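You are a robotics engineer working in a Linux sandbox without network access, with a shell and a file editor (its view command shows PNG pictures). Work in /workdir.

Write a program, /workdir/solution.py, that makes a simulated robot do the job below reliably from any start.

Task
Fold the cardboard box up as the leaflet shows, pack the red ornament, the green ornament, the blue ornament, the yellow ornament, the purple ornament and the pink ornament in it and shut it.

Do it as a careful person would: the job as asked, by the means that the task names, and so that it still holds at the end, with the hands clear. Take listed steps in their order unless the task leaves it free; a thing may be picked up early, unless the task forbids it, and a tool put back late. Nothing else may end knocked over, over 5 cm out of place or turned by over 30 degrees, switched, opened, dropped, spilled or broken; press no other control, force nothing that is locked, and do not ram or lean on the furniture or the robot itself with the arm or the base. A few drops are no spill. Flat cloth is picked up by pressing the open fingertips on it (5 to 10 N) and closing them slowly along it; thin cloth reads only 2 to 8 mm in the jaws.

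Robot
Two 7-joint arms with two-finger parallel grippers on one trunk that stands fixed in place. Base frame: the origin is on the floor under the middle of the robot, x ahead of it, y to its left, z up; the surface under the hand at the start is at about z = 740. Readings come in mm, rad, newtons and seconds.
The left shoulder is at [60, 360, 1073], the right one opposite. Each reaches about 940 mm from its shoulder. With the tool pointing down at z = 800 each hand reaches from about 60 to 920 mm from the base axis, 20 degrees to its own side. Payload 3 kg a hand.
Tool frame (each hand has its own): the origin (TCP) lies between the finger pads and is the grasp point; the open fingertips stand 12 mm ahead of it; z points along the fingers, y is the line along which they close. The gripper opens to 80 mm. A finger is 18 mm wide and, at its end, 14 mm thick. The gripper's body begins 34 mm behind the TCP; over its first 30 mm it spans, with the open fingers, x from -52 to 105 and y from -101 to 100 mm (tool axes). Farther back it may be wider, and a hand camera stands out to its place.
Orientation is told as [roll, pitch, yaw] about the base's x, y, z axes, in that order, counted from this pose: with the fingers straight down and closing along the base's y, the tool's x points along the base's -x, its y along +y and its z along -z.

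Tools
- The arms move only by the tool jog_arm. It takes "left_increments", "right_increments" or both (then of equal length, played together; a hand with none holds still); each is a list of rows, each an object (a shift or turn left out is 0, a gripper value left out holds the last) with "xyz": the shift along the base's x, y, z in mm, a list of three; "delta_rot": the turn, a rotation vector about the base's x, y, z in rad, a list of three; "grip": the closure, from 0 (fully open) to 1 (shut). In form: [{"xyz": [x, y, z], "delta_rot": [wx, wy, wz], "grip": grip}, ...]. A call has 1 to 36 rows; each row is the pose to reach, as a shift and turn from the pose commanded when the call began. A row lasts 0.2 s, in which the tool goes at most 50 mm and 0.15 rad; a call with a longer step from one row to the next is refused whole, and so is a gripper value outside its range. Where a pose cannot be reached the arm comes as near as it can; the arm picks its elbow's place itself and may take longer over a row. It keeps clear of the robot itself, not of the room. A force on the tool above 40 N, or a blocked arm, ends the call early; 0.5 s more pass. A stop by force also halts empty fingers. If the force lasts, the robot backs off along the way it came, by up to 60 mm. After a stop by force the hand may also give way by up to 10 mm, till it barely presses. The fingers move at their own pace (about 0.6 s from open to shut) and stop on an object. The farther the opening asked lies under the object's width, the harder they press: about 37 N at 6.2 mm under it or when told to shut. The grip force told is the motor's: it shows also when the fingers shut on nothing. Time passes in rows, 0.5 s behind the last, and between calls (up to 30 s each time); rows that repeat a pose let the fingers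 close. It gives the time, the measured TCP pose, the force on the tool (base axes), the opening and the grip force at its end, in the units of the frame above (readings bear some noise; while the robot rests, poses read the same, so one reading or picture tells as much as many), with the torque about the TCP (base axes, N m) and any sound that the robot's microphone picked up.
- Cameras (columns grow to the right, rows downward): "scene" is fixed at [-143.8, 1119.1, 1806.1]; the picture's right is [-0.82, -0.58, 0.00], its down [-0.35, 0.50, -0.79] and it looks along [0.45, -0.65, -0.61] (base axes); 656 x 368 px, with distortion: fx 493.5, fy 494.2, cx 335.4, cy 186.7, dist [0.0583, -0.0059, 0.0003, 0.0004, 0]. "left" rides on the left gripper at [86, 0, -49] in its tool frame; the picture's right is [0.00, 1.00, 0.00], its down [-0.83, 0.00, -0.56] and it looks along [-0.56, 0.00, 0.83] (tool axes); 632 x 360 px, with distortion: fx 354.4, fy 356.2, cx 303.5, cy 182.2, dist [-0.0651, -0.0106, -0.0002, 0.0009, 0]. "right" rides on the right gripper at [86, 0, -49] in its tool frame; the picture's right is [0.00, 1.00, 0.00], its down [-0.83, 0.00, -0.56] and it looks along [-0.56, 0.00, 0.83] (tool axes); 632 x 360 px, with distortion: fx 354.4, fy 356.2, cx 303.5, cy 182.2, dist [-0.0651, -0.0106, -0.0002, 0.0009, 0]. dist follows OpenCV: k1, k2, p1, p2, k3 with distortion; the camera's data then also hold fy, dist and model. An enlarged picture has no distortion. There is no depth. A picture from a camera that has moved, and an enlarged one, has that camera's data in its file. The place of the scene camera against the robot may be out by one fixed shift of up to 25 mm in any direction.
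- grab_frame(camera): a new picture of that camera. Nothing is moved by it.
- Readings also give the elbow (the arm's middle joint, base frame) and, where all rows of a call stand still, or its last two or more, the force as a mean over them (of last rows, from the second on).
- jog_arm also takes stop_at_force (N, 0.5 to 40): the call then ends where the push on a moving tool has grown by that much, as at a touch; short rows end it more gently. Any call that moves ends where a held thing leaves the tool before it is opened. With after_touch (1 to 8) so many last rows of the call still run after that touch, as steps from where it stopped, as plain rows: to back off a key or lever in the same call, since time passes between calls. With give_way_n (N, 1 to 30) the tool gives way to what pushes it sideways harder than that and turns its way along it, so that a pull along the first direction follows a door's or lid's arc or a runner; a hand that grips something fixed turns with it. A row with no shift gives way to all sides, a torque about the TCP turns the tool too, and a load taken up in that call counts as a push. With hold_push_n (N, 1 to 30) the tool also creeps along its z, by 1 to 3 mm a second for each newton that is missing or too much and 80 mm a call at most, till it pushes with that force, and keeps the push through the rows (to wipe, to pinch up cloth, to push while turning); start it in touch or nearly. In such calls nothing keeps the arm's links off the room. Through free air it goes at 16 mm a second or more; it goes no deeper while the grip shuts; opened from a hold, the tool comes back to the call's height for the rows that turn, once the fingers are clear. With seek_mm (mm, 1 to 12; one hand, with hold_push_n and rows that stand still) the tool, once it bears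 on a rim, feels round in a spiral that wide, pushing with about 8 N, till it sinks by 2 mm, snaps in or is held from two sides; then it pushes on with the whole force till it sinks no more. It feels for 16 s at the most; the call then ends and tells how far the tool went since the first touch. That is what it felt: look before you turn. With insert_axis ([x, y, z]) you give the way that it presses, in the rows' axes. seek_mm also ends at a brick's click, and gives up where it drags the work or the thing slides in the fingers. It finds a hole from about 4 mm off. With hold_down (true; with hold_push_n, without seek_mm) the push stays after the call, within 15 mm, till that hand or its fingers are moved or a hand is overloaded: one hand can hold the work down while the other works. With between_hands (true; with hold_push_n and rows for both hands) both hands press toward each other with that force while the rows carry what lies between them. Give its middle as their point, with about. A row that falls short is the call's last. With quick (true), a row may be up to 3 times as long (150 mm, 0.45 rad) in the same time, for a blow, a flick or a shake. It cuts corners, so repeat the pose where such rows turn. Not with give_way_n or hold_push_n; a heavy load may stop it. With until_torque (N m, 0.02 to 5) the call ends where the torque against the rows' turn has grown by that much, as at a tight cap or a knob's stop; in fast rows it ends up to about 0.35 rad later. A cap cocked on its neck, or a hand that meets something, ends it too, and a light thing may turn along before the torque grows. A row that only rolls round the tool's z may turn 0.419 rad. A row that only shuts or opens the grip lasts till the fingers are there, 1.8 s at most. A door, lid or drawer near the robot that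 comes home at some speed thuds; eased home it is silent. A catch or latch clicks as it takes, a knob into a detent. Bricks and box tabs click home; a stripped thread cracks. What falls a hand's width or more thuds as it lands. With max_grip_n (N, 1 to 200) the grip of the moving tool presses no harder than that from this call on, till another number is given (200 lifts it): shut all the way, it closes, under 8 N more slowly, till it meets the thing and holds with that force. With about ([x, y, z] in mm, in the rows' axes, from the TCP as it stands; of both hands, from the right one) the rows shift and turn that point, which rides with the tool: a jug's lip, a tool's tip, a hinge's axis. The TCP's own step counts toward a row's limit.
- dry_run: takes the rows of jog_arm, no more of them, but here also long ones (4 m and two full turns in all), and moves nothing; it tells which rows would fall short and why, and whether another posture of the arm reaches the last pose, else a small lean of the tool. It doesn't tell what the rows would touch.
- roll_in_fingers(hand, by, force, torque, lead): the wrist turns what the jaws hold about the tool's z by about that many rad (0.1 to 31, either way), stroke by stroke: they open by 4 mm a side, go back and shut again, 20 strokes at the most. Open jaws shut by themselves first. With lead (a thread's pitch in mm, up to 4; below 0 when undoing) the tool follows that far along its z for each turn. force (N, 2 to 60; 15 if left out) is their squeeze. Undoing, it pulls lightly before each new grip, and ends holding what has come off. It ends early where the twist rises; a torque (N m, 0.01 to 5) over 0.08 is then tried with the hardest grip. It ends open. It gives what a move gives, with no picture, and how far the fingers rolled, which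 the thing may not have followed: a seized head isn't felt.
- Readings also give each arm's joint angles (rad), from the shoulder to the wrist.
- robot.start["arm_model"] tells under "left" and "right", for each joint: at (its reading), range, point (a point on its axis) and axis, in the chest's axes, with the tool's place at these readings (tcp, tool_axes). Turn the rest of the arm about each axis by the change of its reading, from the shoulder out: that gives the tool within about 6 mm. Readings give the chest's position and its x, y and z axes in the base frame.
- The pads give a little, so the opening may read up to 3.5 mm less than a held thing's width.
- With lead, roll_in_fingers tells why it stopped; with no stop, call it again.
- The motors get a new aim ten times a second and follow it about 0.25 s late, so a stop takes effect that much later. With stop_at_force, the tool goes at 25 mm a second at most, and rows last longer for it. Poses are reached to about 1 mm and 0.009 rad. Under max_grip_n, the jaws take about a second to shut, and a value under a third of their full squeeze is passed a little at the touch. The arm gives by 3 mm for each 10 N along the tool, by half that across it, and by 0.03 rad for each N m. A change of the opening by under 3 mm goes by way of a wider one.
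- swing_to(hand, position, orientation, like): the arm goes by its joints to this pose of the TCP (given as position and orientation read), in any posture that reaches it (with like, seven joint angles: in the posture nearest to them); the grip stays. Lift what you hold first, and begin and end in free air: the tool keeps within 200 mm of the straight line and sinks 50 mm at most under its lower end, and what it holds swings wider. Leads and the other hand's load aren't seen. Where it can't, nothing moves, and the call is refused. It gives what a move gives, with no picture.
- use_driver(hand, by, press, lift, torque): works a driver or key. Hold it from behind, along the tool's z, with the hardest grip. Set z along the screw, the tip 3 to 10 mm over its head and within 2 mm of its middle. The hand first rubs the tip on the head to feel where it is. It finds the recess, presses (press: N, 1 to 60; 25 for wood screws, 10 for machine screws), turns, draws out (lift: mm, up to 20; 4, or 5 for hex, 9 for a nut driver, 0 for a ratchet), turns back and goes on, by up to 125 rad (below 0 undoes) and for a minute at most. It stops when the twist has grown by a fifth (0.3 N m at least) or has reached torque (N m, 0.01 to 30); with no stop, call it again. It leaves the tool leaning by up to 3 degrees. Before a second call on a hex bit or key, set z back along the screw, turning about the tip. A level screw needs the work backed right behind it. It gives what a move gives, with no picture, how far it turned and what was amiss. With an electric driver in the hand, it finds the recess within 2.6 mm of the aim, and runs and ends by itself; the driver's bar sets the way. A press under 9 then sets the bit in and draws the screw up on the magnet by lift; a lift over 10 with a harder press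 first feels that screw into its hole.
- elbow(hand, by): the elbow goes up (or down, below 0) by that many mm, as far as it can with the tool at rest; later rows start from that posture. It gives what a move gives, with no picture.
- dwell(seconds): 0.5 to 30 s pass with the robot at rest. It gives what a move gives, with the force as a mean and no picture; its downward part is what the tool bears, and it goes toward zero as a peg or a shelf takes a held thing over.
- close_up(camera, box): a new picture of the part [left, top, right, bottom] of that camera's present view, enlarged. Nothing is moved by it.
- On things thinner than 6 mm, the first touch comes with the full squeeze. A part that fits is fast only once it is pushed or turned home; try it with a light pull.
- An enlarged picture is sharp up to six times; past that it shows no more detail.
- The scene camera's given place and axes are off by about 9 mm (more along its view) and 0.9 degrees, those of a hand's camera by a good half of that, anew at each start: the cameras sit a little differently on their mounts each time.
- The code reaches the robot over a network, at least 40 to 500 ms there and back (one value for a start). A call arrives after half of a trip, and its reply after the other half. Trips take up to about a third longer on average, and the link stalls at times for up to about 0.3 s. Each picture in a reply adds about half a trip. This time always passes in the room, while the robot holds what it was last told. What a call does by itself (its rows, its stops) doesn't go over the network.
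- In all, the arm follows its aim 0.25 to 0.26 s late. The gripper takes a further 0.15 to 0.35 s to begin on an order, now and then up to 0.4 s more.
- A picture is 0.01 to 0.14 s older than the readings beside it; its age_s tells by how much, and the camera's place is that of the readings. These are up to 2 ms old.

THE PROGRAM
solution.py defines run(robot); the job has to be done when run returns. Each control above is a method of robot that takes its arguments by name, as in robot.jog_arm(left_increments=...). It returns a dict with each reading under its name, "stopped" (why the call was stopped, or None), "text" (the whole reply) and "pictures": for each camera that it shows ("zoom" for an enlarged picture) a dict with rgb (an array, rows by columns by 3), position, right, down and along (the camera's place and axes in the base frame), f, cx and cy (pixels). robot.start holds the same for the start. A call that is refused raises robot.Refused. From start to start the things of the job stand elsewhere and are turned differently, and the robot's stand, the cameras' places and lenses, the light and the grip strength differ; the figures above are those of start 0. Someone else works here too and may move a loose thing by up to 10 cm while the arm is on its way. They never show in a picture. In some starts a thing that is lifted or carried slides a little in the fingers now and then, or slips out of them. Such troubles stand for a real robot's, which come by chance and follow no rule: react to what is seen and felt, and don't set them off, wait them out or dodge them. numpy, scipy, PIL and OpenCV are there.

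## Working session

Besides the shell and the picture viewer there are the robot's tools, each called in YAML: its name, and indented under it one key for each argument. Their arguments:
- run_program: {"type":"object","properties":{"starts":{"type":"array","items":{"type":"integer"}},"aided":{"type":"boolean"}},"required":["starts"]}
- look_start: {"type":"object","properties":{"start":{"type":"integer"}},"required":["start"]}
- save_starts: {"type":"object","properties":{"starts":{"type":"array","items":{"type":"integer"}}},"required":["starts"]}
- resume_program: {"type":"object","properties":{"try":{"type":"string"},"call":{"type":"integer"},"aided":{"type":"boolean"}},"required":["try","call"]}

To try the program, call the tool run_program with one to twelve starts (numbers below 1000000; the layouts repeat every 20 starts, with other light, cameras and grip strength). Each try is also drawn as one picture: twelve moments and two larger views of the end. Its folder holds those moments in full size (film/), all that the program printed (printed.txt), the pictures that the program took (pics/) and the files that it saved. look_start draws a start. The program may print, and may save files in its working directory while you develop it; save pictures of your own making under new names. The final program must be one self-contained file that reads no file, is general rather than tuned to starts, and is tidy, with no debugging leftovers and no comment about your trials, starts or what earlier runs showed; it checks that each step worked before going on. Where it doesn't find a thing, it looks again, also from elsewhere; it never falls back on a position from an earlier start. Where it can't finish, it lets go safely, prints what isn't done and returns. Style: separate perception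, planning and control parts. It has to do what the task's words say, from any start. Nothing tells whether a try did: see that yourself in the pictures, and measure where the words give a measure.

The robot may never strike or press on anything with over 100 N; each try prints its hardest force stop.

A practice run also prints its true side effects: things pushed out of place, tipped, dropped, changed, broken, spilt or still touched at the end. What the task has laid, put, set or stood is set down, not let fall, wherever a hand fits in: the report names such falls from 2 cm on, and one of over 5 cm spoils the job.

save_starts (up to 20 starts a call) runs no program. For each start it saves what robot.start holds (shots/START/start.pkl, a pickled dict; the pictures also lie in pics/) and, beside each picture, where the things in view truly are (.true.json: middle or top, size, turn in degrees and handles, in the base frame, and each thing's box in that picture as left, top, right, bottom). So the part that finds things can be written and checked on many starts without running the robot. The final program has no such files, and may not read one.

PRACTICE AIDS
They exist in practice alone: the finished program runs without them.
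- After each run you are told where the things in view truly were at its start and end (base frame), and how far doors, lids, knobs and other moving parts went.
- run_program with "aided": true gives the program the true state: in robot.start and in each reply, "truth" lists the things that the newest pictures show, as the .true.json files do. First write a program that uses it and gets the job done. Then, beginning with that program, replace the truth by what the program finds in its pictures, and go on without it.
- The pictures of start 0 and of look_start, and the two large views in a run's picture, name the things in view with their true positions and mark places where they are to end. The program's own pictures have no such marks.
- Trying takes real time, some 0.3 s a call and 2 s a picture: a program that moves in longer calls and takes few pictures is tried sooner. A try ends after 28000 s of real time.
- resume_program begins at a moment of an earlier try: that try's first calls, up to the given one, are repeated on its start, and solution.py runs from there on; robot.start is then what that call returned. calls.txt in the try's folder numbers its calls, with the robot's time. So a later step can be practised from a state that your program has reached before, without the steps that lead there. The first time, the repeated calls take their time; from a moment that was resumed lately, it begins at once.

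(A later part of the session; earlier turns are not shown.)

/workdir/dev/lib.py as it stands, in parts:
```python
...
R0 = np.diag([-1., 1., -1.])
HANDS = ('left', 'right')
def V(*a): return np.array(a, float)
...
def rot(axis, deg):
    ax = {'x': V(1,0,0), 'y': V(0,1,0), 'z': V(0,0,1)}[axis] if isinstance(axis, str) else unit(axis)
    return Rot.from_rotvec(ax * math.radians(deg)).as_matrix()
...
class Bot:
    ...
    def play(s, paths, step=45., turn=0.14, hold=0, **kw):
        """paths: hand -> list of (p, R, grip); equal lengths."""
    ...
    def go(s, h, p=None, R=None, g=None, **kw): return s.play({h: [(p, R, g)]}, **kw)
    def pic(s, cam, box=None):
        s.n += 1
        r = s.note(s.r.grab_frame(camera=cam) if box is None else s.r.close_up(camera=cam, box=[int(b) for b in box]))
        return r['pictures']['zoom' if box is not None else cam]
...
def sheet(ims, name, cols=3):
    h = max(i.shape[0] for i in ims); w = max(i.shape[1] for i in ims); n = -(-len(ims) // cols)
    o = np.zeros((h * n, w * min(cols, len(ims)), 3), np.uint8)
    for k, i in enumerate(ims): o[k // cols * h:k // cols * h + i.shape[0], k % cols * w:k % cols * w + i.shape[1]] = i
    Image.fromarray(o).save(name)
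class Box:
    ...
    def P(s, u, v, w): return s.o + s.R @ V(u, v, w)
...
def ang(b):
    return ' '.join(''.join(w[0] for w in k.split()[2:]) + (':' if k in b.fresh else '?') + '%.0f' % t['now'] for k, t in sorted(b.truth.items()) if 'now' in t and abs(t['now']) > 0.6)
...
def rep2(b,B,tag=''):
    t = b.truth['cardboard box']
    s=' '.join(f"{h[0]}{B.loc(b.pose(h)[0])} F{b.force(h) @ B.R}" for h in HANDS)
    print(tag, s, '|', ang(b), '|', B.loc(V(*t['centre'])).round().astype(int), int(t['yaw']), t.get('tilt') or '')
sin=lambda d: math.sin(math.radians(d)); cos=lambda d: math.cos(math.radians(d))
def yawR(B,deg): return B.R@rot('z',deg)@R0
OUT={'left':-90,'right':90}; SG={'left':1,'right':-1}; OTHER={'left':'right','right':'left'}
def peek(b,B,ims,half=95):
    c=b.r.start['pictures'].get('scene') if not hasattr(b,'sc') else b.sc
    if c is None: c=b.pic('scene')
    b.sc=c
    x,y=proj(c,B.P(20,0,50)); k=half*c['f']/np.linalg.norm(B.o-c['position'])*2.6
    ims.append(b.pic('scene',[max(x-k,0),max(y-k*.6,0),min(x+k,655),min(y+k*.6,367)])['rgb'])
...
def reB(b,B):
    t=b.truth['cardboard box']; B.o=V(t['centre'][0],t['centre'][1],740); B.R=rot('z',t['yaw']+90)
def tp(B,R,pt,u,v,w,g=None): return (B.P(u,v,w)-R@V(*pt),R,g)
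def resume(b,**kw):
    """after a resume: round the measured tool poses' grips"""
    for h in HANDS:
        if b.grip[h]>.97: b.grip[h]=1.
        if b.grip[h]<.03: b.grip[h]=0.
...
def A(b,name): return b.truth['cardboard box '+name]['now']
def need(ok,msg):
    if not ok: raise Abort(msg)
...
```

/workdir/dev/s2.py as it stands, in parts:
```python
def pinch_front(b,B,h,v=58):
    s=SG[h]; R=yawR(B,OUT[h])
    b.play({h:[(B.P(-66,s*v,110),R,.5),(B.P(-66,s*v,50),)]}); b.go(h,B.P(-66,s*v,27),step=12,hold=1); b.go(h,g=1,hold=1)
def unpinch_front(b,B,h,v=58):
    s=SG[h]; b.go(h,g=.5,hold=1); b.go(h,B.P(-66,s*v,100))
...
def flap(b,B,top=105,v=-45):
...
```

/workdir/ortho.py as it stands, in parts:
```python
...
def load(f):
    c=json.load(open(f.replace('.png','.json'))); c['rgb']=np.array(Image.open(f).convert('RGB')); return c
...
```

```bash
cd /workdir; cat mk; cat dev/lib.py; echo ------; cat dev/st.py
```

```text
#!/bin/bash
cd /workdir; cat dev/lib.py "$@" > solution.py; python3 -m py_compile solution.py
import json, math, pickle
import numpy as np, cv2
from PIL import Image
from scipy.spatial.transform import Rotation as Rot, Slerp
np.set_printoptions(precision=1, suppress=True, linewidth=200)
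R0 = np.diag([-1., 1., -1.])
HANDS = ('left', 'right')
def V(*a): return np.array(a, float)
def unit(v): v = np.asarray(v, float); return v / np.linalg.norm(v)
def rot(axis, deg):
    ax = {'x': V(1,0,0), 'y': V(0,1,0), 'z': V(0,0,1)}[axis] if isinstance(axis, str) else unit(axis)
    return Rot.from_rotvec(ax * math.radians(deg)).as_matrix()
CAM_P = V(86, 0, -49)
CAM_R = np.array([[0,1,0],[-0.8268,0,-0.5625],[-0.5625,0,0.8268]]).T
def look_pose(eye, target, down):
    a = unit(np.array(target) - eye); r = unit(np.cross(down, a)); d = np.cross(a, r)
    R = np.stack([r, d, a], 1) @ CAM_R.T
    return np.array(eye) - R @ CAM_P, R
class Bot:
    def __init__(s, robot):
        s.r = robot; s.last = robot.start; s.cmd = {}; s.grip = {}; s.truth = {}; s.n = 0
        s.note(robot.start)
        for h in HANDS:
            s.sync(h); s.grip[h] = float(np.clip(1 - s.last[h + '_opening'] / 80, 0, 1))
    def note(s, r):
        if 'left_position' in r: s.last = r
        for t in r.get('truth') or []: s.truth[t['name']] = t
        if r.get('truth'): s.fresh={t['name'] for t in r['truth']}
        return r
    def pose(s, h):
        return V(*s.last[h + '_position']), Rot.from_euler('xyz', s.last[h + '_orientation']).as_matrix() @ R0
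    def force(s, h): return V(*s.last[h + '_wrist_force'])
    def sync(s, h): s.cmd[h] = s.pose(h)
    def play(s, paths, step=45., turn=0.14, hold=0, **kw):
        """paths: hand -> list of (p, R, grip); equal lengths."""
        rows = {h: [] for h in paths}; prev = {h: (*s.cmd[h], s.grip[h]) for h in paths}
        for i in range(len(next(iter(paths.values())))):
            nxt = {}
            for h in paths:
                w = list(paths[h][i]) + [None] * 2
                nxt[h] = tuple(prev[h][k] if w[k] is None else w[k] for k in range(3))
            n = 1
            for h in paths:
                n = max(n, math.ceil(np.linalg.norm(nxt[h][0] - prev[h][0]) / step), math.ceil(Rot.from_matrix(nxt[h][1] @ prev[h][1].T).magnitude() / turn))
            for h in paths:
                rv = Rot.from_matrix(nxt[h][1] @ prev[h][1].T).as_rotvec()
                for k in range(1, n + 1):
                    rows[h].append((prev[h][0] + (nxt[h][0] - prev[h][0]) * k / n, Rot.from_rotvec(rv * k / n).as_matrix() @ prev[h][1], nxt[h][2]))
            prev = nxt
        for h in paths: rows[h] += [rows[h][-1]] * hold
        N = len(next(iter(rows.values())))
        for a in range(0, N, 36):
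            args = {}
            for h in paths:
                p0, Q0 = s.cmd[h]
                args[h + '_increments'] = [{'xyz': (p - p0).tolist(), 'delta_rot': Rot.from_matrix(Q @ Q0.T).as_rotvec().tolist(), 'grip': float(g)} for p, Q, g in rows[h][a:a + 36]]
            r = s.note(s.r.jog_arm(**args, **kw)); s.n += 1
            for h in paths:
                p, Q, g = rows[h][a:a + 36][-1]; s.cmd[h] = (p, Q); s.grip[h] = g
            txt = [l for l in r['text'].split('\n') if not l.startswith(('left_', 'right_', 'chest', 'clock', 'left joints', 'right joints', 'stops so far'))]
            if txt: print('  #', s.n, ' | '.join(txt).replace('the force on the tool changed by as much as was asked; the commanded pose now lies on the row\'s line, as far along as the tool got','touch')[:200])
            if r['stopped']:
                for h in paths: s.sync(h)
                if 'held thing' in r['text']:
                    k=a+int(r['text'].split('stopped in row ')[1].split()[0])-1
                    return s.play({h:rows[h][k:] for h in paths},step,turn,0,**kw)
                if 'limit' in r['text'] or 'blocked' in r['text']: raise Abort(ang(s))
                return r
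        return r
    def go(s, h, p=None, R=None, g=None, **kw): return s.play({h: [(p, R, g)]}, **kw)
    def pic(s, cam, box=None):
        s.n += 1
        r = s.note(s.r.grab_frame(camera=cam) if box is None else s.r.close_up(camera=cam, box=[int(b) for b in box]))
        return r['pictures']['zoom' if box is not None else cam]
def proj(c, P):
    d = np.asarray(P) - c['position']; z = d @ c['along']; x = d @ c['right'] / z; y = d @ c['down'] / z
    if 'dist' in c:
        k1, k2, p1, p2, k3 = c['dist']; r2 = x*x + y*y; g = 1 + k1*r2 + k2*r2*r2
        x, y = x*g + 2*p1*x*y + p2*(r2 + 2*x*x), y*g + p1*(r2 + 2*y*y) + 2*p2*x*y
    return np.stack([x*c['f'] + c['cx'], y*c.get('fy', c['f']) + c['cy']], -1)
def sheet(ims, name, cols=3):
    h = max(i.shape[0] for i in ims); w = max(i.shape[1] for i in ims); n = -(-len(ims) // cols)
    o = np.zeros((h * n, w * min(cols, len(ims)), 3), np.uint8)
    for k, i in enumerate(ims): o[k // cols * h:k // cols * h + i.shape[0], k % cols * w:k % cols * w + i.shape[1]] = i
    Image.fromarray(o).save(name)
class Box:
    def __init__(s, b):
        t = b.truth['cardboard box']; s.o = V(t['centre'][0], t['centre'][1], 740); s.R = rot('z', t['yaw'] + 90)
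    def P(s, u, v, w): return s.o + s.R @ V(u, v, w)
    def loc(s, p): return (p - s.o) @ s.R
def ang(b):
    return ' '.join(''.join(w[0] for w in k.split()[2:]) + (':' if k in b.fresh else '?') + '%.0f' % t['now'] for k, t in sorted(b.truth.items()) if 'now' in t and abs(t['now']) > 0.6)
def rep(b, B, h, tag=''):
    t = b.truth['cardboard box']
    print(tag, h[0], B.loc(b.cmd[h][0]), 'e', (b.pose(h)[0] - b.cmd[h][0]) @ B.R, 'F', b.force(h) @ B.R, 'o', b.last[h + '_opening'], '|', ang(b), '|', B.loc(V(*t['centre'])).round().astype(int), int(t['yaw']), t.get('tilt') or '')
def rep2(b,B,tag=''):
    t = b.truth['cardboard box']
    s=' '.join(f"{h[0]}{B.loc(b.pose(h)[0])} F{b.force(h) @ B.R}" for h in HANDS)
    print(tag, s, '|', ang(b), '|', B.loc(V(*t['centre'])).round().astype(int), int(t['yaw']), t.get('tilt') or '')
sin=lambda d: math.sin(math.radians(d)); cos=lambda d: math.cos(math.radians(d))
def yawR(B,deg): return B.R@rot('z',deg)@R0
OUT={'left':-90,'right':90}; SG={'left':1,'right':-1}; OTHER={'left':'right','right':'left'}
def peek(b,B,ims,half=95):
    c=b.r.start['pictures'].get('scene') if not hasattr(b,'sc') else b.sc
    if c is None: c=b.pic('scene')
    b.sc=c
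    x,y=proj(c,B.P(20,0,50)); k=half*c['f']/np.linalg.norm(B.o-c['position'])*2.6
    ims.append(b.pic('scene',[max(x-k,0),max(y-k*.6,0),min(x+k,655),min(y+k*.6,367)])['rgb'])
def hold(b,B,h,u,v,R,g,N=28,z=15):
    R=B.R@rot('x',-SG[h]*8)@B.R.T@R; z+=1.3
    b.play({h:[(B.P(u,v,z+45),R,g),(B.P(u,v,z+20),),(B.P(u,v,z+10),),(B.P(u,v,z+6),)]})
    b.go(h,B.P(u,v,z-4),stop_at_force=4,step=3)
    b.go(h,hold=4,hold_push_n=N,hold_down=True,insert_axis=[0,0,-1])
def unhold(b,h,up=50):
    b.go(h,b.cmd[h][0]+V(0,0,up+12)); b.sync(h)
def reB(b,B):
    t=b.truth['cardboard box']; B.o=V(t['centre'][0],t['centre'][1],740); B.R=rot('z',t['yaw']+90)
def tp(B,R,pt,u,v,w,g=None): return (B.P(u,v,w)-R@V(*pt),R,g)
def resume(b,**kw):
    """after a resume: round the measured tool poses' grips"""
    for h in HANDS:
        if b.grip[h]>.97: b.grip[h]=1.
        if b.grip[h]<.03: b.grip[h]=0.
class Abort(Exception): pass
def A(b,name): return b.truth['cardboard box '+name]['now']
def need(ok,msg):
    if not ok: raise Abort(msg)
def run(robot):
    try: main(robot)
    except Abort as e: print('ABORT',e)
------
def sides(b,B,top=150):
    def both(pts,**kw):
        return b.play({h:[tp(B,B.R@rot('x',SG[h]*t)@rot('z',OUT[h])@R0,(-9,0,12),0,SG[h]*v,w,.4) for v,w,t in pts] for h in HANDS},**kw)
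    both([(130,120,8),(130,30,8),(130,12,8)]); both([(130,-.3,8)],step=4,hold=1)
    both([(118,0,8)],step=3,hold=1)
    arc=lambda a,r: (86.5+r*cos(a),(r+(38.5-r)*max(0,1-a/40))*sin(a),8*max(0,1-a/60))
    both([arc(a,31.5) for a in (4,8,12)],hold=1)
    both([arc(a,32.5) for a in (16,20,25)],hold=1)
    both([arc(a,34.5) for a in range(30,71,5)],hold=1)
    both([(102,46,0),(128,46,0),(128,8,0)],step=14,hold=1)
    def at(a):
        if a<90: return (86.5+38.5*cos(a)+1.4*sin(a),max(1,1.4+38.5*sin(a)-11),0)
        return (86.5+28*cos(a)+1.4*sin(a),1.4+28*sin(a)-1.4*cos(a),0)
    both([at(a) for a in np.linspace(30,top,16)],hold=20); rep2(b,B,'over')
    both([at(a) for a in np.linspace(125,65,5)]+[(106,70,0)]); rep2(b,B,'back')
def ear(b,B,h,e,top=160,dbg=False):
    s=SG[h]
    def at(a,w=13,t=10):
        d=V(e*cos(a),-s*sin(a),0); n=V(e*sin(a),s*cos(a),0)
        r,k=(np.interp(a,[0,30,55,90],[32,36,42,38.6]),1) if a<=90 else (np.interp(a,[90,110,160],[20.6,19.5,28]),-1)
        p=V(e*66,s*88,w)+r*d+n*1.4 if a>=0 else V(e*96,s*(89.4-47*sin(a)),w)
        m=V(e*max(sin(a),0),s*max(cos(a),0),0); R=B.R@Rot.from_rotvec(np.cross(V(0,0,1),m)*math.radians(t)).as_matrix()@rot('z',OUT[h])@R0
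        return tp(B,R,(-9*k,-e*s*14,12),*p,1)
    a0=-45 if e<0 else -45; b.play({h:[at(a0,70),at(a0,30),at(a0,18),at(a0)]})
    if dbg:
        for a in (0,30,60,80,100,120): b.play({h:[at(a)]},step=6,hold=1); rep2(b,B,a)
    b.play({h:[at(a) for a in ([-30,-15]+list(np.linspace(0,top,15)))]},hold=22); rep2(b,B,'ear')
    b.play({h:[at(a) for a in np.linspace(top-15,min(top/2-5,80),4)]+[at(min(top/2-5,80),60)]}); rep2(b,B,'rel')

def pinch_side(b,B,h,u=45,tilt=25):
    s=SG[h]; R=B.R@rot('y',tilt)@R0
    b.play({h:[(B.P(u,s*92,120),R,.5),(B.P(u,s*92,60),)]})
    b.play({h:[(B.P(u,s*88,27),),(B.P(u,s*86.5,26.5),)]},step=15,hold=1); b.go(h,g=1,hold=2)
def unpinch(b,B,h,u=45):
    s=SG[h]; b.go(h,g=.5,hold=2); b.play({h:[(B.P(u+20,s*90,90),),(B.P(u+20,s*200,180),)]})
def Wp(B,u,w,t,o,out=0,v=12):
    return tp(B,B.R@rot('y',-t)@rot('z',-90)@R0,(0,o/2+out,12),u,v,w,1-o/80)
def wgo(b,B,pts,tag,**kw):
    r=b.play({'left':pts},**kw); p,R=b.pose('left'); t=b.truth['cardboard box']; o=b.last['left_opening']
    if tag: print(tag,B.loc(p+R@V(0,o/2,12))[[0,2]],o,(b.force('left')@B.R)[[0,2]],ang(b),B.loc(V(*t['centre'])).round()[0])
    return b.force('left')@B.R
def K(fw,psi,r):
    wt=min(max(psi-11,psi/2),85); d=lambda a:V(-cos(a),sin(a))
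    return V(-69,1.4)+39*d(fw)+6*d(fw+wt)+r*d(fw+psi)+1.4*d(fw+psi-90)
def front_up(b,B):
    W=lambda u,w,t: Wp(B,u,w,t,44,14); go=lambda *a,**k: wgo(b,B,*a,**k)
    go([W(-157,110,-3),W(-157,30,-3),W(-157,18,-3),W(-157,8,-3)],''); go([W(-157,-1,-3)],'',step=4,hold=1)
    go([W(-147.5,-.8,-3)],'',step=3,hold=1)
    r=78.5
    for a0,a1 in ((0,8),(8,18),(18,30),(30,43),(43,56)):
        F=go([W(-69-r*cos(a),r*sin(a),-3) for a in np.linspace(a0,a1,4)[1:]],a1,hold=2)
        Fr=-F[0]*cos(a1)+F[2]*sin(a1); r+=np.clip((Fr-4.8)*.45,-2,2)
    go([W(-135,72,0),W(-170,72,0),W(-165,35,2),W(-165,20,2),W(-165,12,2)],'')
    go([W(-69-78*cos(a),78*sin(a),a*.5) for a in range(8,61,6)]+[W(*K(*k),30) for k in ((65,10,32),(75,10,32),(84,10,32))],'up',hold=1)
def roll(b,B):
    W=lambda *a: Wp(B,*a); go=lambda *a,**k: wgo(b,B,*a,**k)
    go([W(*K(*k),30,44,14) for k in ((90,18,32),(91,30,32))],'30',hold=1)
    go([W(*K(*k),30,44,14) for k in ((91,45,34),(91,58,38))],'58',hold=1)
    go([W(*K(91,64,29),30,44),W(*K(91,68,30),30,44)],'68',hold=1)
    go([W(*K(88,a,30),30,44) for a in (76,84,92)],'92',hold=1)
    go([W(*K(88,a,30),30,44) for a in (98,104)],'104',hold=1)
    go([W(*K(88,a,30),t,44) for a,t in ((113,27),(122,23))],'122',hold=1)
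    need(A(b,'wall top')>45,'wt')
    unhold(b,'right'); b.go('right',B.P(90,-200,150))
    go([W(-41,24,12,38),W(-45,19,0,30)],'138',hold=1)
    go([W(-50,13,-8,27)],'148',hold=1,step=4)
    go([W(-62,12,-8,0)],'shut',hold=3,step=4)
    go([W(-66,12,-3,0),W(-66,12,0,0)],'up',hold=2)
    go([W(-66,12,0,0)],'light',hold=3,max_grip_n=6)
    go([W(-66,7,0,0)],'press',hold=3,step=2)
    go([W(-46,11,0,40)],'open',hold=1,max_grip_n=200)
def erect(b,B,h,u=-45):
    s=SG[h]; R=yawR(B,OUT[h]); at=lambda v,w: tp(B,R,(-9,0,12),u,s*v,w,1)
    b.play({h:[at(104,60),at(104,22),at(96,22),at(90,22),at(86.5,22)]},hold=6); rep2(b,B,'erect')
    b.play({h:[at(100,22),at(100,70)]}); rep2(b,B,'free')
```

```bash
cd /workdir; cat dev/s2.py; echo ------; cat dev/e11.py; echo -----; cat dev/e15.py; echo ----; cat dev/e14.py; echo
```

```text
def pinch_front(b,B,h,v=58):
    s=SG[h]; R=yawR(B,OUT[h])
    b.play({h:[(B.P(-66,s*v,110),R,.5),(B.P(-66,s*v,50),)]}); b.go(h,B.P(-66,s*v,27),step=12,hold=1); b.go(h,g=1,hold=1)
def unpinch_front(b,B,h,v=58):
    s=SG[h]; b.go(h,g=.5,hold=1); b.go(h,B.P(-66,s*v,100))
def back_up(b,B):
    def Q(th): return rot('y',-th)
    def pt(th,p): return B.P(*(V(-70,0,0)+Q(th)@(V(*p)-V(-70,0,0))))
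    def holder(th): return (pt(th,(-66,58,27)),B.R@Q(th)@rot('z',-90)@R0,1)
    def lifter(th,a,lid,t=25,dv=0,dw=0):
        p=V(69,1.4)+39*V(cos(a),sin(a))+90*V(cos(a+lid),sin(a+lid))+1.4*V(sin(a+lid),-cos(a+lid))
        R=B.R@rot('x',t)@rot('z',90)@R0
        return (pt(th,(p[0],-113+dv,p[1]))+V(0,0,dw)-R@V(-9,14,-12),R,1)
    b.play({'left':[holder(0),holder(16)],'right':[lifter(16,0,0,dv=-35,dw=30),lifter(16,0,0,dv=-35,dw=-14)]},hold=1); rep2(b,B,'tipped')
    b.play({'right':[lifter(16,0,0,dw=-14),lifter(16,0,0)]},step=12,hold=1); rep2(b,B,'under')
    b.play({'left':[holder(th) for th in np.linspace(14,0,6)],'right':[lifter(th,a,min(a*.6,9)) for th,a in zip(np.linspace(14,0,6),np.linspace(5,35,6))]},hold=1); rep2(b,B,'35')
    b.play({'right':[lifter(0,a,9,t=np.interp(a,[35,60],[25,35])) for a in np.linspace(42,70,5)]},hold=1); rep2(b,B,'70')
    b.play({'right':[lifter(0,a,9,t=35) for a in (77,84,90)]+[lifter(0,91,14,t=35)]},hold=20); rep2(b,B,'hold')
    b.play({'right':[lifter(0,a,l,t=35) for a,l in ((80,8),(70,5),(60,2),(50,0),(42,0))]+[lifter(0,42,0,t=25,dv=-40)]},hold=1); rep2(b,B,'rel')
def flap(b,B,top=105,v=-45):
    def at(a,f,g,r=17,off=0):
        d=V(cos(a+f),sin(a+f)); p=V(69,1.4)+167*V(cos(a),sin(a))+r*d+off*V(-d[1],d[0])
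        return (B.P(p[0],v,p[1]),B.R@rot('y',90-a-f)@rot('z',90)@R0,g)
    p,R,_=at(52,23,0,60,15)
    b.play({'right':[(p+B.R@V(0,-110,0),R,0),(p,R,0),at(52,23,0,17,15),at(62,13,0,17,25),at(75,0,0,17,25),at(75,0,0)]},hold=1)
    b.go('right',g=1,hold=1); rep2(b,B,'grip')
    for F in ((10,20,30,40,50),(60,70,80,90,top)):
        b.play({'right':[at(np.interp(f,[0,40,top],[75,70,48]),f,1) for f in F]},hold=1); rep2(b,B,F[-1])
    b.go('right',hold=16)
    b.play({'right':[at(52,85,1),at(54,62,1),at(54,62,.7),at(54,62,.7),at(54,62,.7,70)]}); rep2(b,B,'flap')
------
def main(robot):
    b=Bot(robot); b.pic('scene'); b.pic('right'); B=Box(b); resume(b); b.grip['left']=1
    ear(b,B,'right',1,top=160); b.go('right',B.P(150,-170,130)); b.pic('scene'); b.pic('right'); need(A(b,'right back ear')>85,'rbe')
    back_up(b,B); b.pic('scene'); need(A(b,'back wall')>40,ang(b))
    flap(b,B)
    b.go('right',B.P(100,-200,220),yawR(B,90)); ims=[]; peek(b,B,ims); sheet(ims,'s.png'); print(ang(b))
-----
def main(robot):
    b=Bot(robot); b.pic('scene'); B=Box(b); resume(b)
    b.play({'left':[(B.P(0,115,100),None,0),(B.P(88,58,90),None,0)],'right':[(B.P(0,-125,100),None,1),(B.P(-90,-135,100),None,1)]}); b.pic('left'); b.pic('right')
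    hold(b,B,'left',88,58,yawR(B,-90),0,N=22); ear(b,B,'right',-1,top=160); need(A(b,'right front ear')>82,'rfe'); erect(b,B,'right')
    unhold(b,'left'); b.play({'left':[(B.P(0,125,90),None,1),(B.P(-90,135,90),None,1)],'right':[(B.P(0,-110,90),None,0),(B.P(88,-58,90),None,0)]})
    reB(b,B); hold(b,B,'right',88,-58,yawR(B,90),0,N=25); ear(b,B,'left',-1,top=160); need(A(b,'left front ear')>82,'lfe'); erect(b,B,'left')
    b.go('left',B.P(-190,40,110)); reB(b,B); b.pic('scene'); b.pic('left'); rep2(b,B)
    front_up(b,B)
    reB(b,B); roll(b,B)
----
def main(robot):
    b=Bot(robot); b.pic('scene'); B=Box(b); resume(b); B.o=V(513,139,740); B.R=rot('z',0.7)
    def both(pts,**kw):
        return b.play({h:[tp(B,B.R@rot('x',SG[h]*t)@rot('z',OUT[h])@R0,(-9,0,12),0,SG[h]*v,w,.4) for v,w,t in pts] for h in HANDS},**kw)
    def at(a):
        if a<90: return (86.5+38.5*cos(a)+1.4*sin(a),max(1,1.4+38.5*sin(a)-11),0)
        return (86.5+28*cos(a)+1.4*sin(a),1.4+28*sin(a)-1.4*cos(a),0)
    both([at(a) for a in np.linspace(30,150,16)],hold=1); rep2(b,B,150)
    for a in (157,164,170): both([at(a)],hold=1); rep2(b,B,a)
    both([at(170)],hold=16); rep2(b,B,'held')
    both([at(a) for a in np.linspace(150,65,7)]+[(106,70,0)]); rep2(b,B,'back')
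```

resume_program:
  try: "044_start0"
  call: 98
  aided: true

```text
start 0: the program ran to its end; ended at 185 s after 16 calls; force stops 0; side effects: ornament box front is still touched; ornament box inner is still touched; picture: runs/045_start0/film.png
truly, at the start (base frame, mm): cardboard box middle [513.0, 139.0, 741.0], turned -89.0 degrees; red ornament middle [434.0, -52.0, 754.0], turned -90.0 degrees; cardboard box inside top [515.0, 139.0, 743.0], turned -89.0 degrees; green ornament middle [434.0, -128.0, 754.0], turned -73.0 degrees; blue ornament middle [510.0, -52.0, 754.0], turned -56.0 degrees; yellow ornament middle [510.0, -128.0, 754.0], turned -39.0 degrees; purple ornament middle [586.0, -52.0, 754.0], turned -22.0 degrees; pink ornament middle [586.0, -128.0, 754.0], turned -5.0 degrees; cardboard box left side middle [512.0, 245.0, 741.0], turned to 0.0 degrees (shut 90.0, open 0.0); cardboard box left front ear middle [422.0, 244.0, 741.0], turned to 0.0 degrees (shut 90.0, open 0.0); cardboard box left back ear middle [600.0, 246.0, 741.0], turned to 0.0 degrees (shut 90.0, open 0.0); blue t-shirt middle [477.0, -310.0, 766.0]; cardboard box front wall middle [424.0, 138.0, 741.0], turned to -0.0 degrees (shut 90.0, open 0.0); cardboard box back wall middle [602.0, 140.0, 741.0], turned to -0.0 degrees (shut 90.0, open 0.0); cardboard box wall top middle [402.0, 138.0, 741.0], turned to -0.0 degrees (shut 90.0, open 0.0); folded red t-shirt middle [713.0, -272.0, 770.0], turned -89.0 degrees
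truly, at the end (base frame, mm): cardboard box middle [517.0, 134.0, 742.0], turned -90.0 degrees; cardboard box inside top [519.0, 134.0, 744.0], turned -90.0 degrees; green ornament middle [434.0, -128.0, 754.0], turned -73.0 degrees; yellow ornament middle [510.0, -128.0, 754.0], turned -39.0 degrees; purple ornament middle [586.0, -52.0, 754.0], turned -22.0 degrees; pink ornament middle [586.0, -128.0, 754.0], turned -5.0 degrees; cardboard box left front ear middle [451.0, 196.0, 761.0], turned to 89.5 degrees (shut 90.0, open 0.0); cardboard box inner wall middle [455.0, 134.0, 763.0], turned to 98.3 degrees (shut 90.0, open 0.0); cardboard box front wall middle [448.0, 134.0, 762.0], turned to 89.5 degrees (shut 90.0, open 0.0); cardboard box wall top middle [451.0, 134.0, 782.0], turned to 82.3 degrees (shut 90.0, open 0.0); cardboard box right lid wing middle [662.0, 38.0, 816.0], turned to 1.5 degrees (shut 90.0, open 0.0); cardboard box left side middle [517.0, 221.0, 761.0], turned to 90.2 degrees (shut 90.0, open 0.0); cardboard box left back ear middle [581.0, 199.0, 761.0], turned to 95.7 degrees (shut 90.0, open 0.0); cardboard box right side middle [517.0, 48.0, 762.0], turned to 90.6 degrees (shut 90.0, open 0.0); cardboard box right back ear middle [580.0, 70.0, 761.0], turned to 99.1 degrees (shut 90.0, open 0.0); cardboard box back wall middle [601.0, 134.0, 756.0], turned to 43.9 degrees (shut 90.0, open 0.0)
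truly, parts that move: cardboard box left side turns from 90 (shut) to 0 (open) degrees: 0 at the start, 0 to 90.3 on the way, 90.2 at the end; cardboard box left front ear turns from 90 (shut) to 0 (open) degrees: 0 at the start, 0 to 89.9 on the way, 89.5 at the end; cardboard box left back ear turns from 90 (shut) to 0 (open) degrees: 0 at the start, -15.9 to 164.5 on the way, 95.7 at the end; cardboard box front wall turns from 90 (shut) to 0 (open) degrees: -0 at the start, -0 to 90.6 on the way, 89.5 at the end; cardboard box back wall turns from 90 (shut) to 0 (open) degrees: -0 at the start, -0 to 43.9 on the way, 43.9 at the end; cardboard box wall top turns from 90 (shut) to 0 (open) degrees: -0 at the start, -0 to 82.4 on the way, 82.3 at the end; cardboard box inner wall turns from 90 (shut) to 0 (open) degrees: 97.7 at the start, 97.4 to 98.9 on the way, 98.3 at the end; cardboard box right side turns from 90 (shut) to 0 (open) degrees: 90.6 at the start, 90.6 to 90.6 on the way, 90.6 at the end
ear l[-66.7  58.5  26.9] F[-0.1 -0.5  0.1] r[ 54.2 -70.9  25.8] F[-0.4  1.3 -0.4] | fw:90 iw:98 lbe?96 lfe:90 ls:90 rbe:170 rs:91 wt:82 | [-1  0  2] -90 
rel l[-66.7  58.6  26.8] F[ 0.7 -1.6  0. ] r[ 93.4 -61.1  69.6] F[-0.2  0.3  0.4] | fw:90 iw:98 lbe?96 lfe:90 ls:90 rbe:99 rs:91 wt:82 | [-1  0  2] -90 
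tipped l[-74.1  56.6  26.8] F[ 0.2 -0.8  0.4] r[ 202.7 -154.6   46.5] F[-0.2 -0.2 -0.2] | fw:90 iw:98 lbe:96 lfe:90 ls:90 rbe?99 rs?91 wt:82 | [-4 -2 20] -90 16
under l[-73.9  56.8  26.8] F[-0.3  0.2 -1. ] r[ 202.2 -118.5   60.1] F[-0.8 -0.1  0.1] | fw:90 iw:98 lbe?96 lfe:90 ls:90 rbe?99 rs?91 wt:82 | [-3 -1 20] -90 16
35 l[-67.6  56.9  27.6] F[-3.8  2.7 -0.2] r[ 181.3 -119.3   72.5] F[ 2.  -2.1  0.2] | fw:91 iw:98 lbe:96 lfe:90 ls:90 l:12 rbe?99 rlw:4 rs?91 wt:82 | [-1 -1  4] -89 1
70 l[-67.2  56.6  27.6] F[-0.6  1.8  0.3] r[ 115.1 -116.3  111.8] F[ 2.  -0.6  0.7] | fw:90 iw:98 lbe?96 lfe:90 ls:90 l:11 rbe:99 rlw:4 rs?91 wt:82 | [ 0 -1  2] -89 1
hold l[-67.3  57.1  27.5] F[-1.5  2.8  0.1] r[  61.  -117.2  114.3] F[ 2.3 -2.   0.8] | fw:90 iw:98 lbe?96 lfe:90 ls:90 l?11 rbe:99 rlw:7 rs:91 wt:82 | [-1 -1  3] -90 1
rel l[-66.9  56.5  27.7] F[-0.5  0.7 -0.6] r[ 180.4 -158.2   74. ] F[-0.3 -0.9 -0.5] | fw:90 iw:98 lbe:96 lfe:90 ls:90 l?11 rbe?99 rlw:2 rs:91 wt:82 | [-1 -2  2] -90 
ABORT fw:90 iw:98 lbe:96 lfe:90 ls:90 l?11 rbe?99 rlw:2 rs:91 wt:82
```

View /workdir/runs/045_start0/film.png

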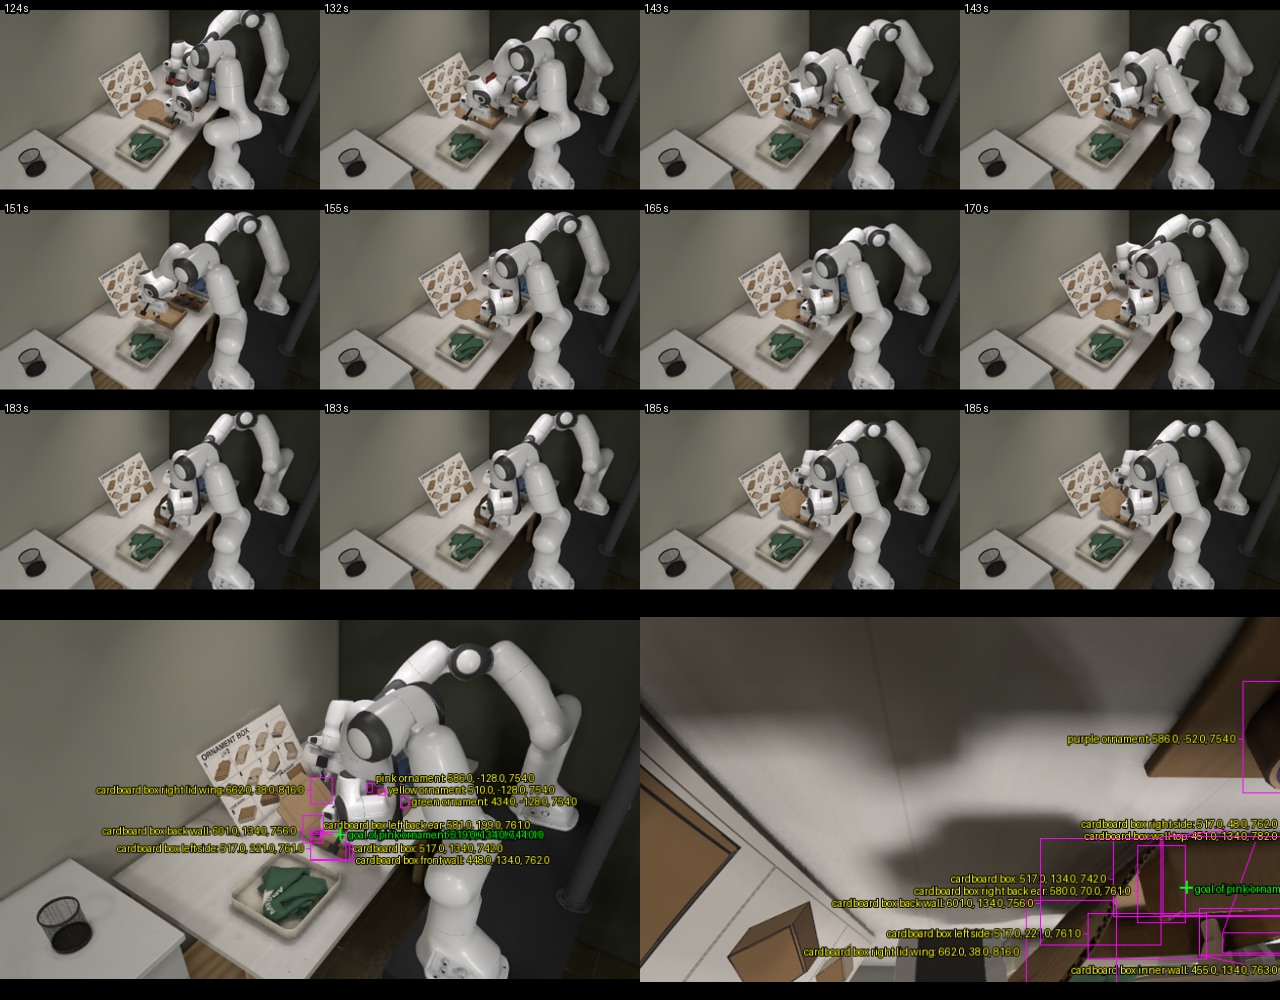

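```bash
cd /workdir; cat runs/045_start0/calls.txt | tail -20 | cut -c1-150; ls runs/045_start0 runs/045_start0/film; ls start0 start0/pics
```

```text
95 151.2 s jog_arm
96 152.7 s jog_arm
97 153.9 s jog_arm
98 155.3 s jog_arm
99 155.4 s grab_frame
100 155.6 s grab_frame
101 157.2 s jog_arm
102 165.0 s jog_arm
103 166.2 s jog_arm
104 168.0 s jog_arm
105 169.4 s jog_arm
106 169.5 s grab_frame
107 169.7 s grab_frame
108 172.1 s jog_arm
109 173.9 s jog_arm
110 175.9 s jog_arm
111 177.7 s jog_arm
112 183.1 s jog_arm
113 185.3 s jog_arm
114 185.4 s grab_frame
runs/045_start0:
calls.txt
film
film.png
pics
printed.txt
solution.py

runs/045_start0/film:
00_124s.png
01_132s.png
02_143s.png
03_143s.png
04_151s.png
05_155s.png
06_165s.png
07_170s.png
08_183s.png
09_183s.png
10_185s.png
11_185s.png
start0:
pics

start0/pics:
000_left.json
000_left.png
000_right.json
000_right.png
000_scene.json
000_scene.png
```

```bash
cd /workdir
cat >> dev/s2.py <<'E'
def wings(b,B,top=70):
    def both(pts,**kw):
        return b.play({h:[tp(B,B.R@rot('x',SG[h]*t)@rot('z',OUT[h])@R0,(-9,0,12),178,SG[h]*v,w,.6) for v,w,t in pts] for h in HANDS},**kw)
    both([(121,110,8),(121,30,8),(121,12,8)]); both([(121,-.3,8)],step=4,hold=1)
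    both([(106,0,8)],step=3,hold=1); rep2(b,B,'sq')
    arc=lambda a,r: (82+r*cos(a),(r+(31-r)*max(0,1-a/40))*sin(a),8*max(0,1-a/60))
    both([arc(a,24) for a in (5,10,15)],hold=1); rep2(b,B,15)
    both([arc(a,25) for a in (20,25,30)],hold=1); rep2(b,B,30)
    both([arc(a,27) for a in range(35,top+1,5)],hold=8); rep2(b,B,top)
    both([(100,38,0),(122,38,0),(122,90,0)],step=20)
def back_up2(b,B):
    def lifter(a,lid,t=25,dv=0,dw=0):
        p=V(69,1.4)+39*V(cos(a),sin(a))+80*V(cos(a+lid),sin(a+lid))+3*V(-sin(a+lid),cos(a+lid))
        R=B.R@rot('x',t)@rot('z',90)@R0
        return (B.P(p[0],-92+dv,p[1]+dw)-R@V(-9,14,12),R,1)
E
python3 - <<'E'
import json
t=json.load(open('/workdir/shots/0/pics/'+sorted(__import__('os').listdir('/workdir/shots/0/pics'))[0]))
print(str(t)[:300])
E
ls shots/0 shots/0/pics; ls *.png | head -30; cat ortho.py
```

```text
{'position': [421.8, 223.4, 1026.7], 'right': [-0.0, 1.0, 0.0001], 'down': [0.8268, -0.0, 0.5625], 'along': [0.5625, 0.0, -0.8268], 'f': 354.4, 'cx': 303.5, 'cy': 182.2, 'fy': 356.2, 'dist': [-0.0651, -0.0106, -0.0002, 0.0009, 0], 'model': 'radial', 'age_s': 0.043}
shots/0:
pics
start.pkl

shots/0/pics:
000_left.json
000_left.png
000_left.true.json
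000_right.json
000_right.png
000_right.true.json
000_scene.json
000_scene.png
000_scene.true.json
m.png
import numpy as np, json, cv2, glob
from PIL import Image
def load(f):
    c=json.load(open(f.replace('.png','.json'))); c['rgb']=np.array(Image.open(f).convert('RGB')); return c
def proj(c,P):
    d=P-np.array(c['position']); z=d@np.array(c['along']); x=d@np.array(c['right'])/z; y=d@np.array(c['down'])/z
    if 'dist' in c:
        k1,k2,p1,p2,k3=c['dist']; r2=x*x+y*y; g=1+k1*r2+k2*r2*r2
        x,y=x*g+2*p1*x*y+p2*(r2+2*x*x), y*g+p1*(r2+2*y*y)+2*p2*x*y
    return np.stack([x*c['f']+c['cx'],y*c.get('fy',c['f'])+c['cy']],-1)
```

```bash
cd /workdir; python3 - <<'E'
s=open('dev/s2.py').read()
s=s[:s.index('def back_up2')]
s+='''def back_up2(b,B):
    def Q(th): return rot('y',-th)
    def pt(th,p): return B.P(*(V(-70,0,0)+Q(th)@(V(*p)-V(-70,0,0))))
    def holder(th): return (pt(th,(-66,58,27)),B.R@Q(th)@rot('z',-90)@R0,1)
    def lifter(th,a,lid,t=25,dv=0,dw=0):
        p=V(69,1.4)+39*V(cos(a),sin(a))+80*V(cos(a+lid),sin(a+lid))+12*V(-sin(a+lid),cos(a+lid))
        R=B.R@rot('x',t)@rot('z',90)@R0
        return (pt(th,(p[0],-95+dv,p[1]))+V(0,0,dw)-R@V(-9,14,12),R,1)
    b.play({'left':[holder(0),holder(16)],'right':[lifter(16,0,0,dv=-40,dw=30),lifter(16,0,0,dv=-40,dw=-14)]},hold=1); rep2(b,B,'tipped')
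    b.play({'right':[lifter(16,0,0,dw=-14),lifter(16,0,0)]},step=12,hold=1); rep2(b,B,'under')
    b.play({'left':[holder(th) for th in np.linspace(14,0,6)],'right':[lifter(th,a,min(a*.6,9)) for th,a in zip(np.linspace(14,0,6),np.linspace(5,35,6))]},hold=1); rep2(b,B,'35')
    b.play({'right':[lifter(0,a,9) for a in np.linspace(42,70,5)]},hold=1); rep2(b,B,'70')
    b.play({'right':[lifter(0,a,9) for a in (77,84,90)]+[lifter(0,91,14)]},hold=20); rep2(b,B,'hold')
    b.play({'right':[lifter(0,a,l) for a,l in ((80,8),(70,5),(60,2),(50,0),(42,0))]+[lifter(0,42,0,dv=-40)]},hold=1); rep2(b,B,'rel')
'''
open('dev/s2.py','w').write(s)
E
cat > dev/e16.py <<'E'
def main(robot):
    b=Bot(robot); b.pic('scene'); b.pic('right'); B=Box(b); resume(b); b.grip['left']=1
    unpinch_front(b,B,'left'); b.play({'left':[(B.P(20,125,130),None,.6)],'right':[(B.P(160,-135,130),None,.6)]})
    wings(b,B); b.pic('scene'); b.pic('left'); b.pic('right'); print(ang(b)); reB(b,B)
    need(A(b,'right lid wing')>20 and A(b,'left lid wing')>20,'wings')
    b.go('left',B.P(-20,110,120)); pinch_front(b,B,'left')
    back_up2(b,B); b.pic('scene'); b.pic('right'); print(ang(b))
    flap(b,B)
    b.go('right',B.P(100,-200,220),yawR(B,90)); ims=[]; peek(b,B,ims); sheet(ims,'s.png'); print(ang(b))
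E
./mk dev/st.py dev/s2.py dev/e16.py
```

```text
(no output)
```

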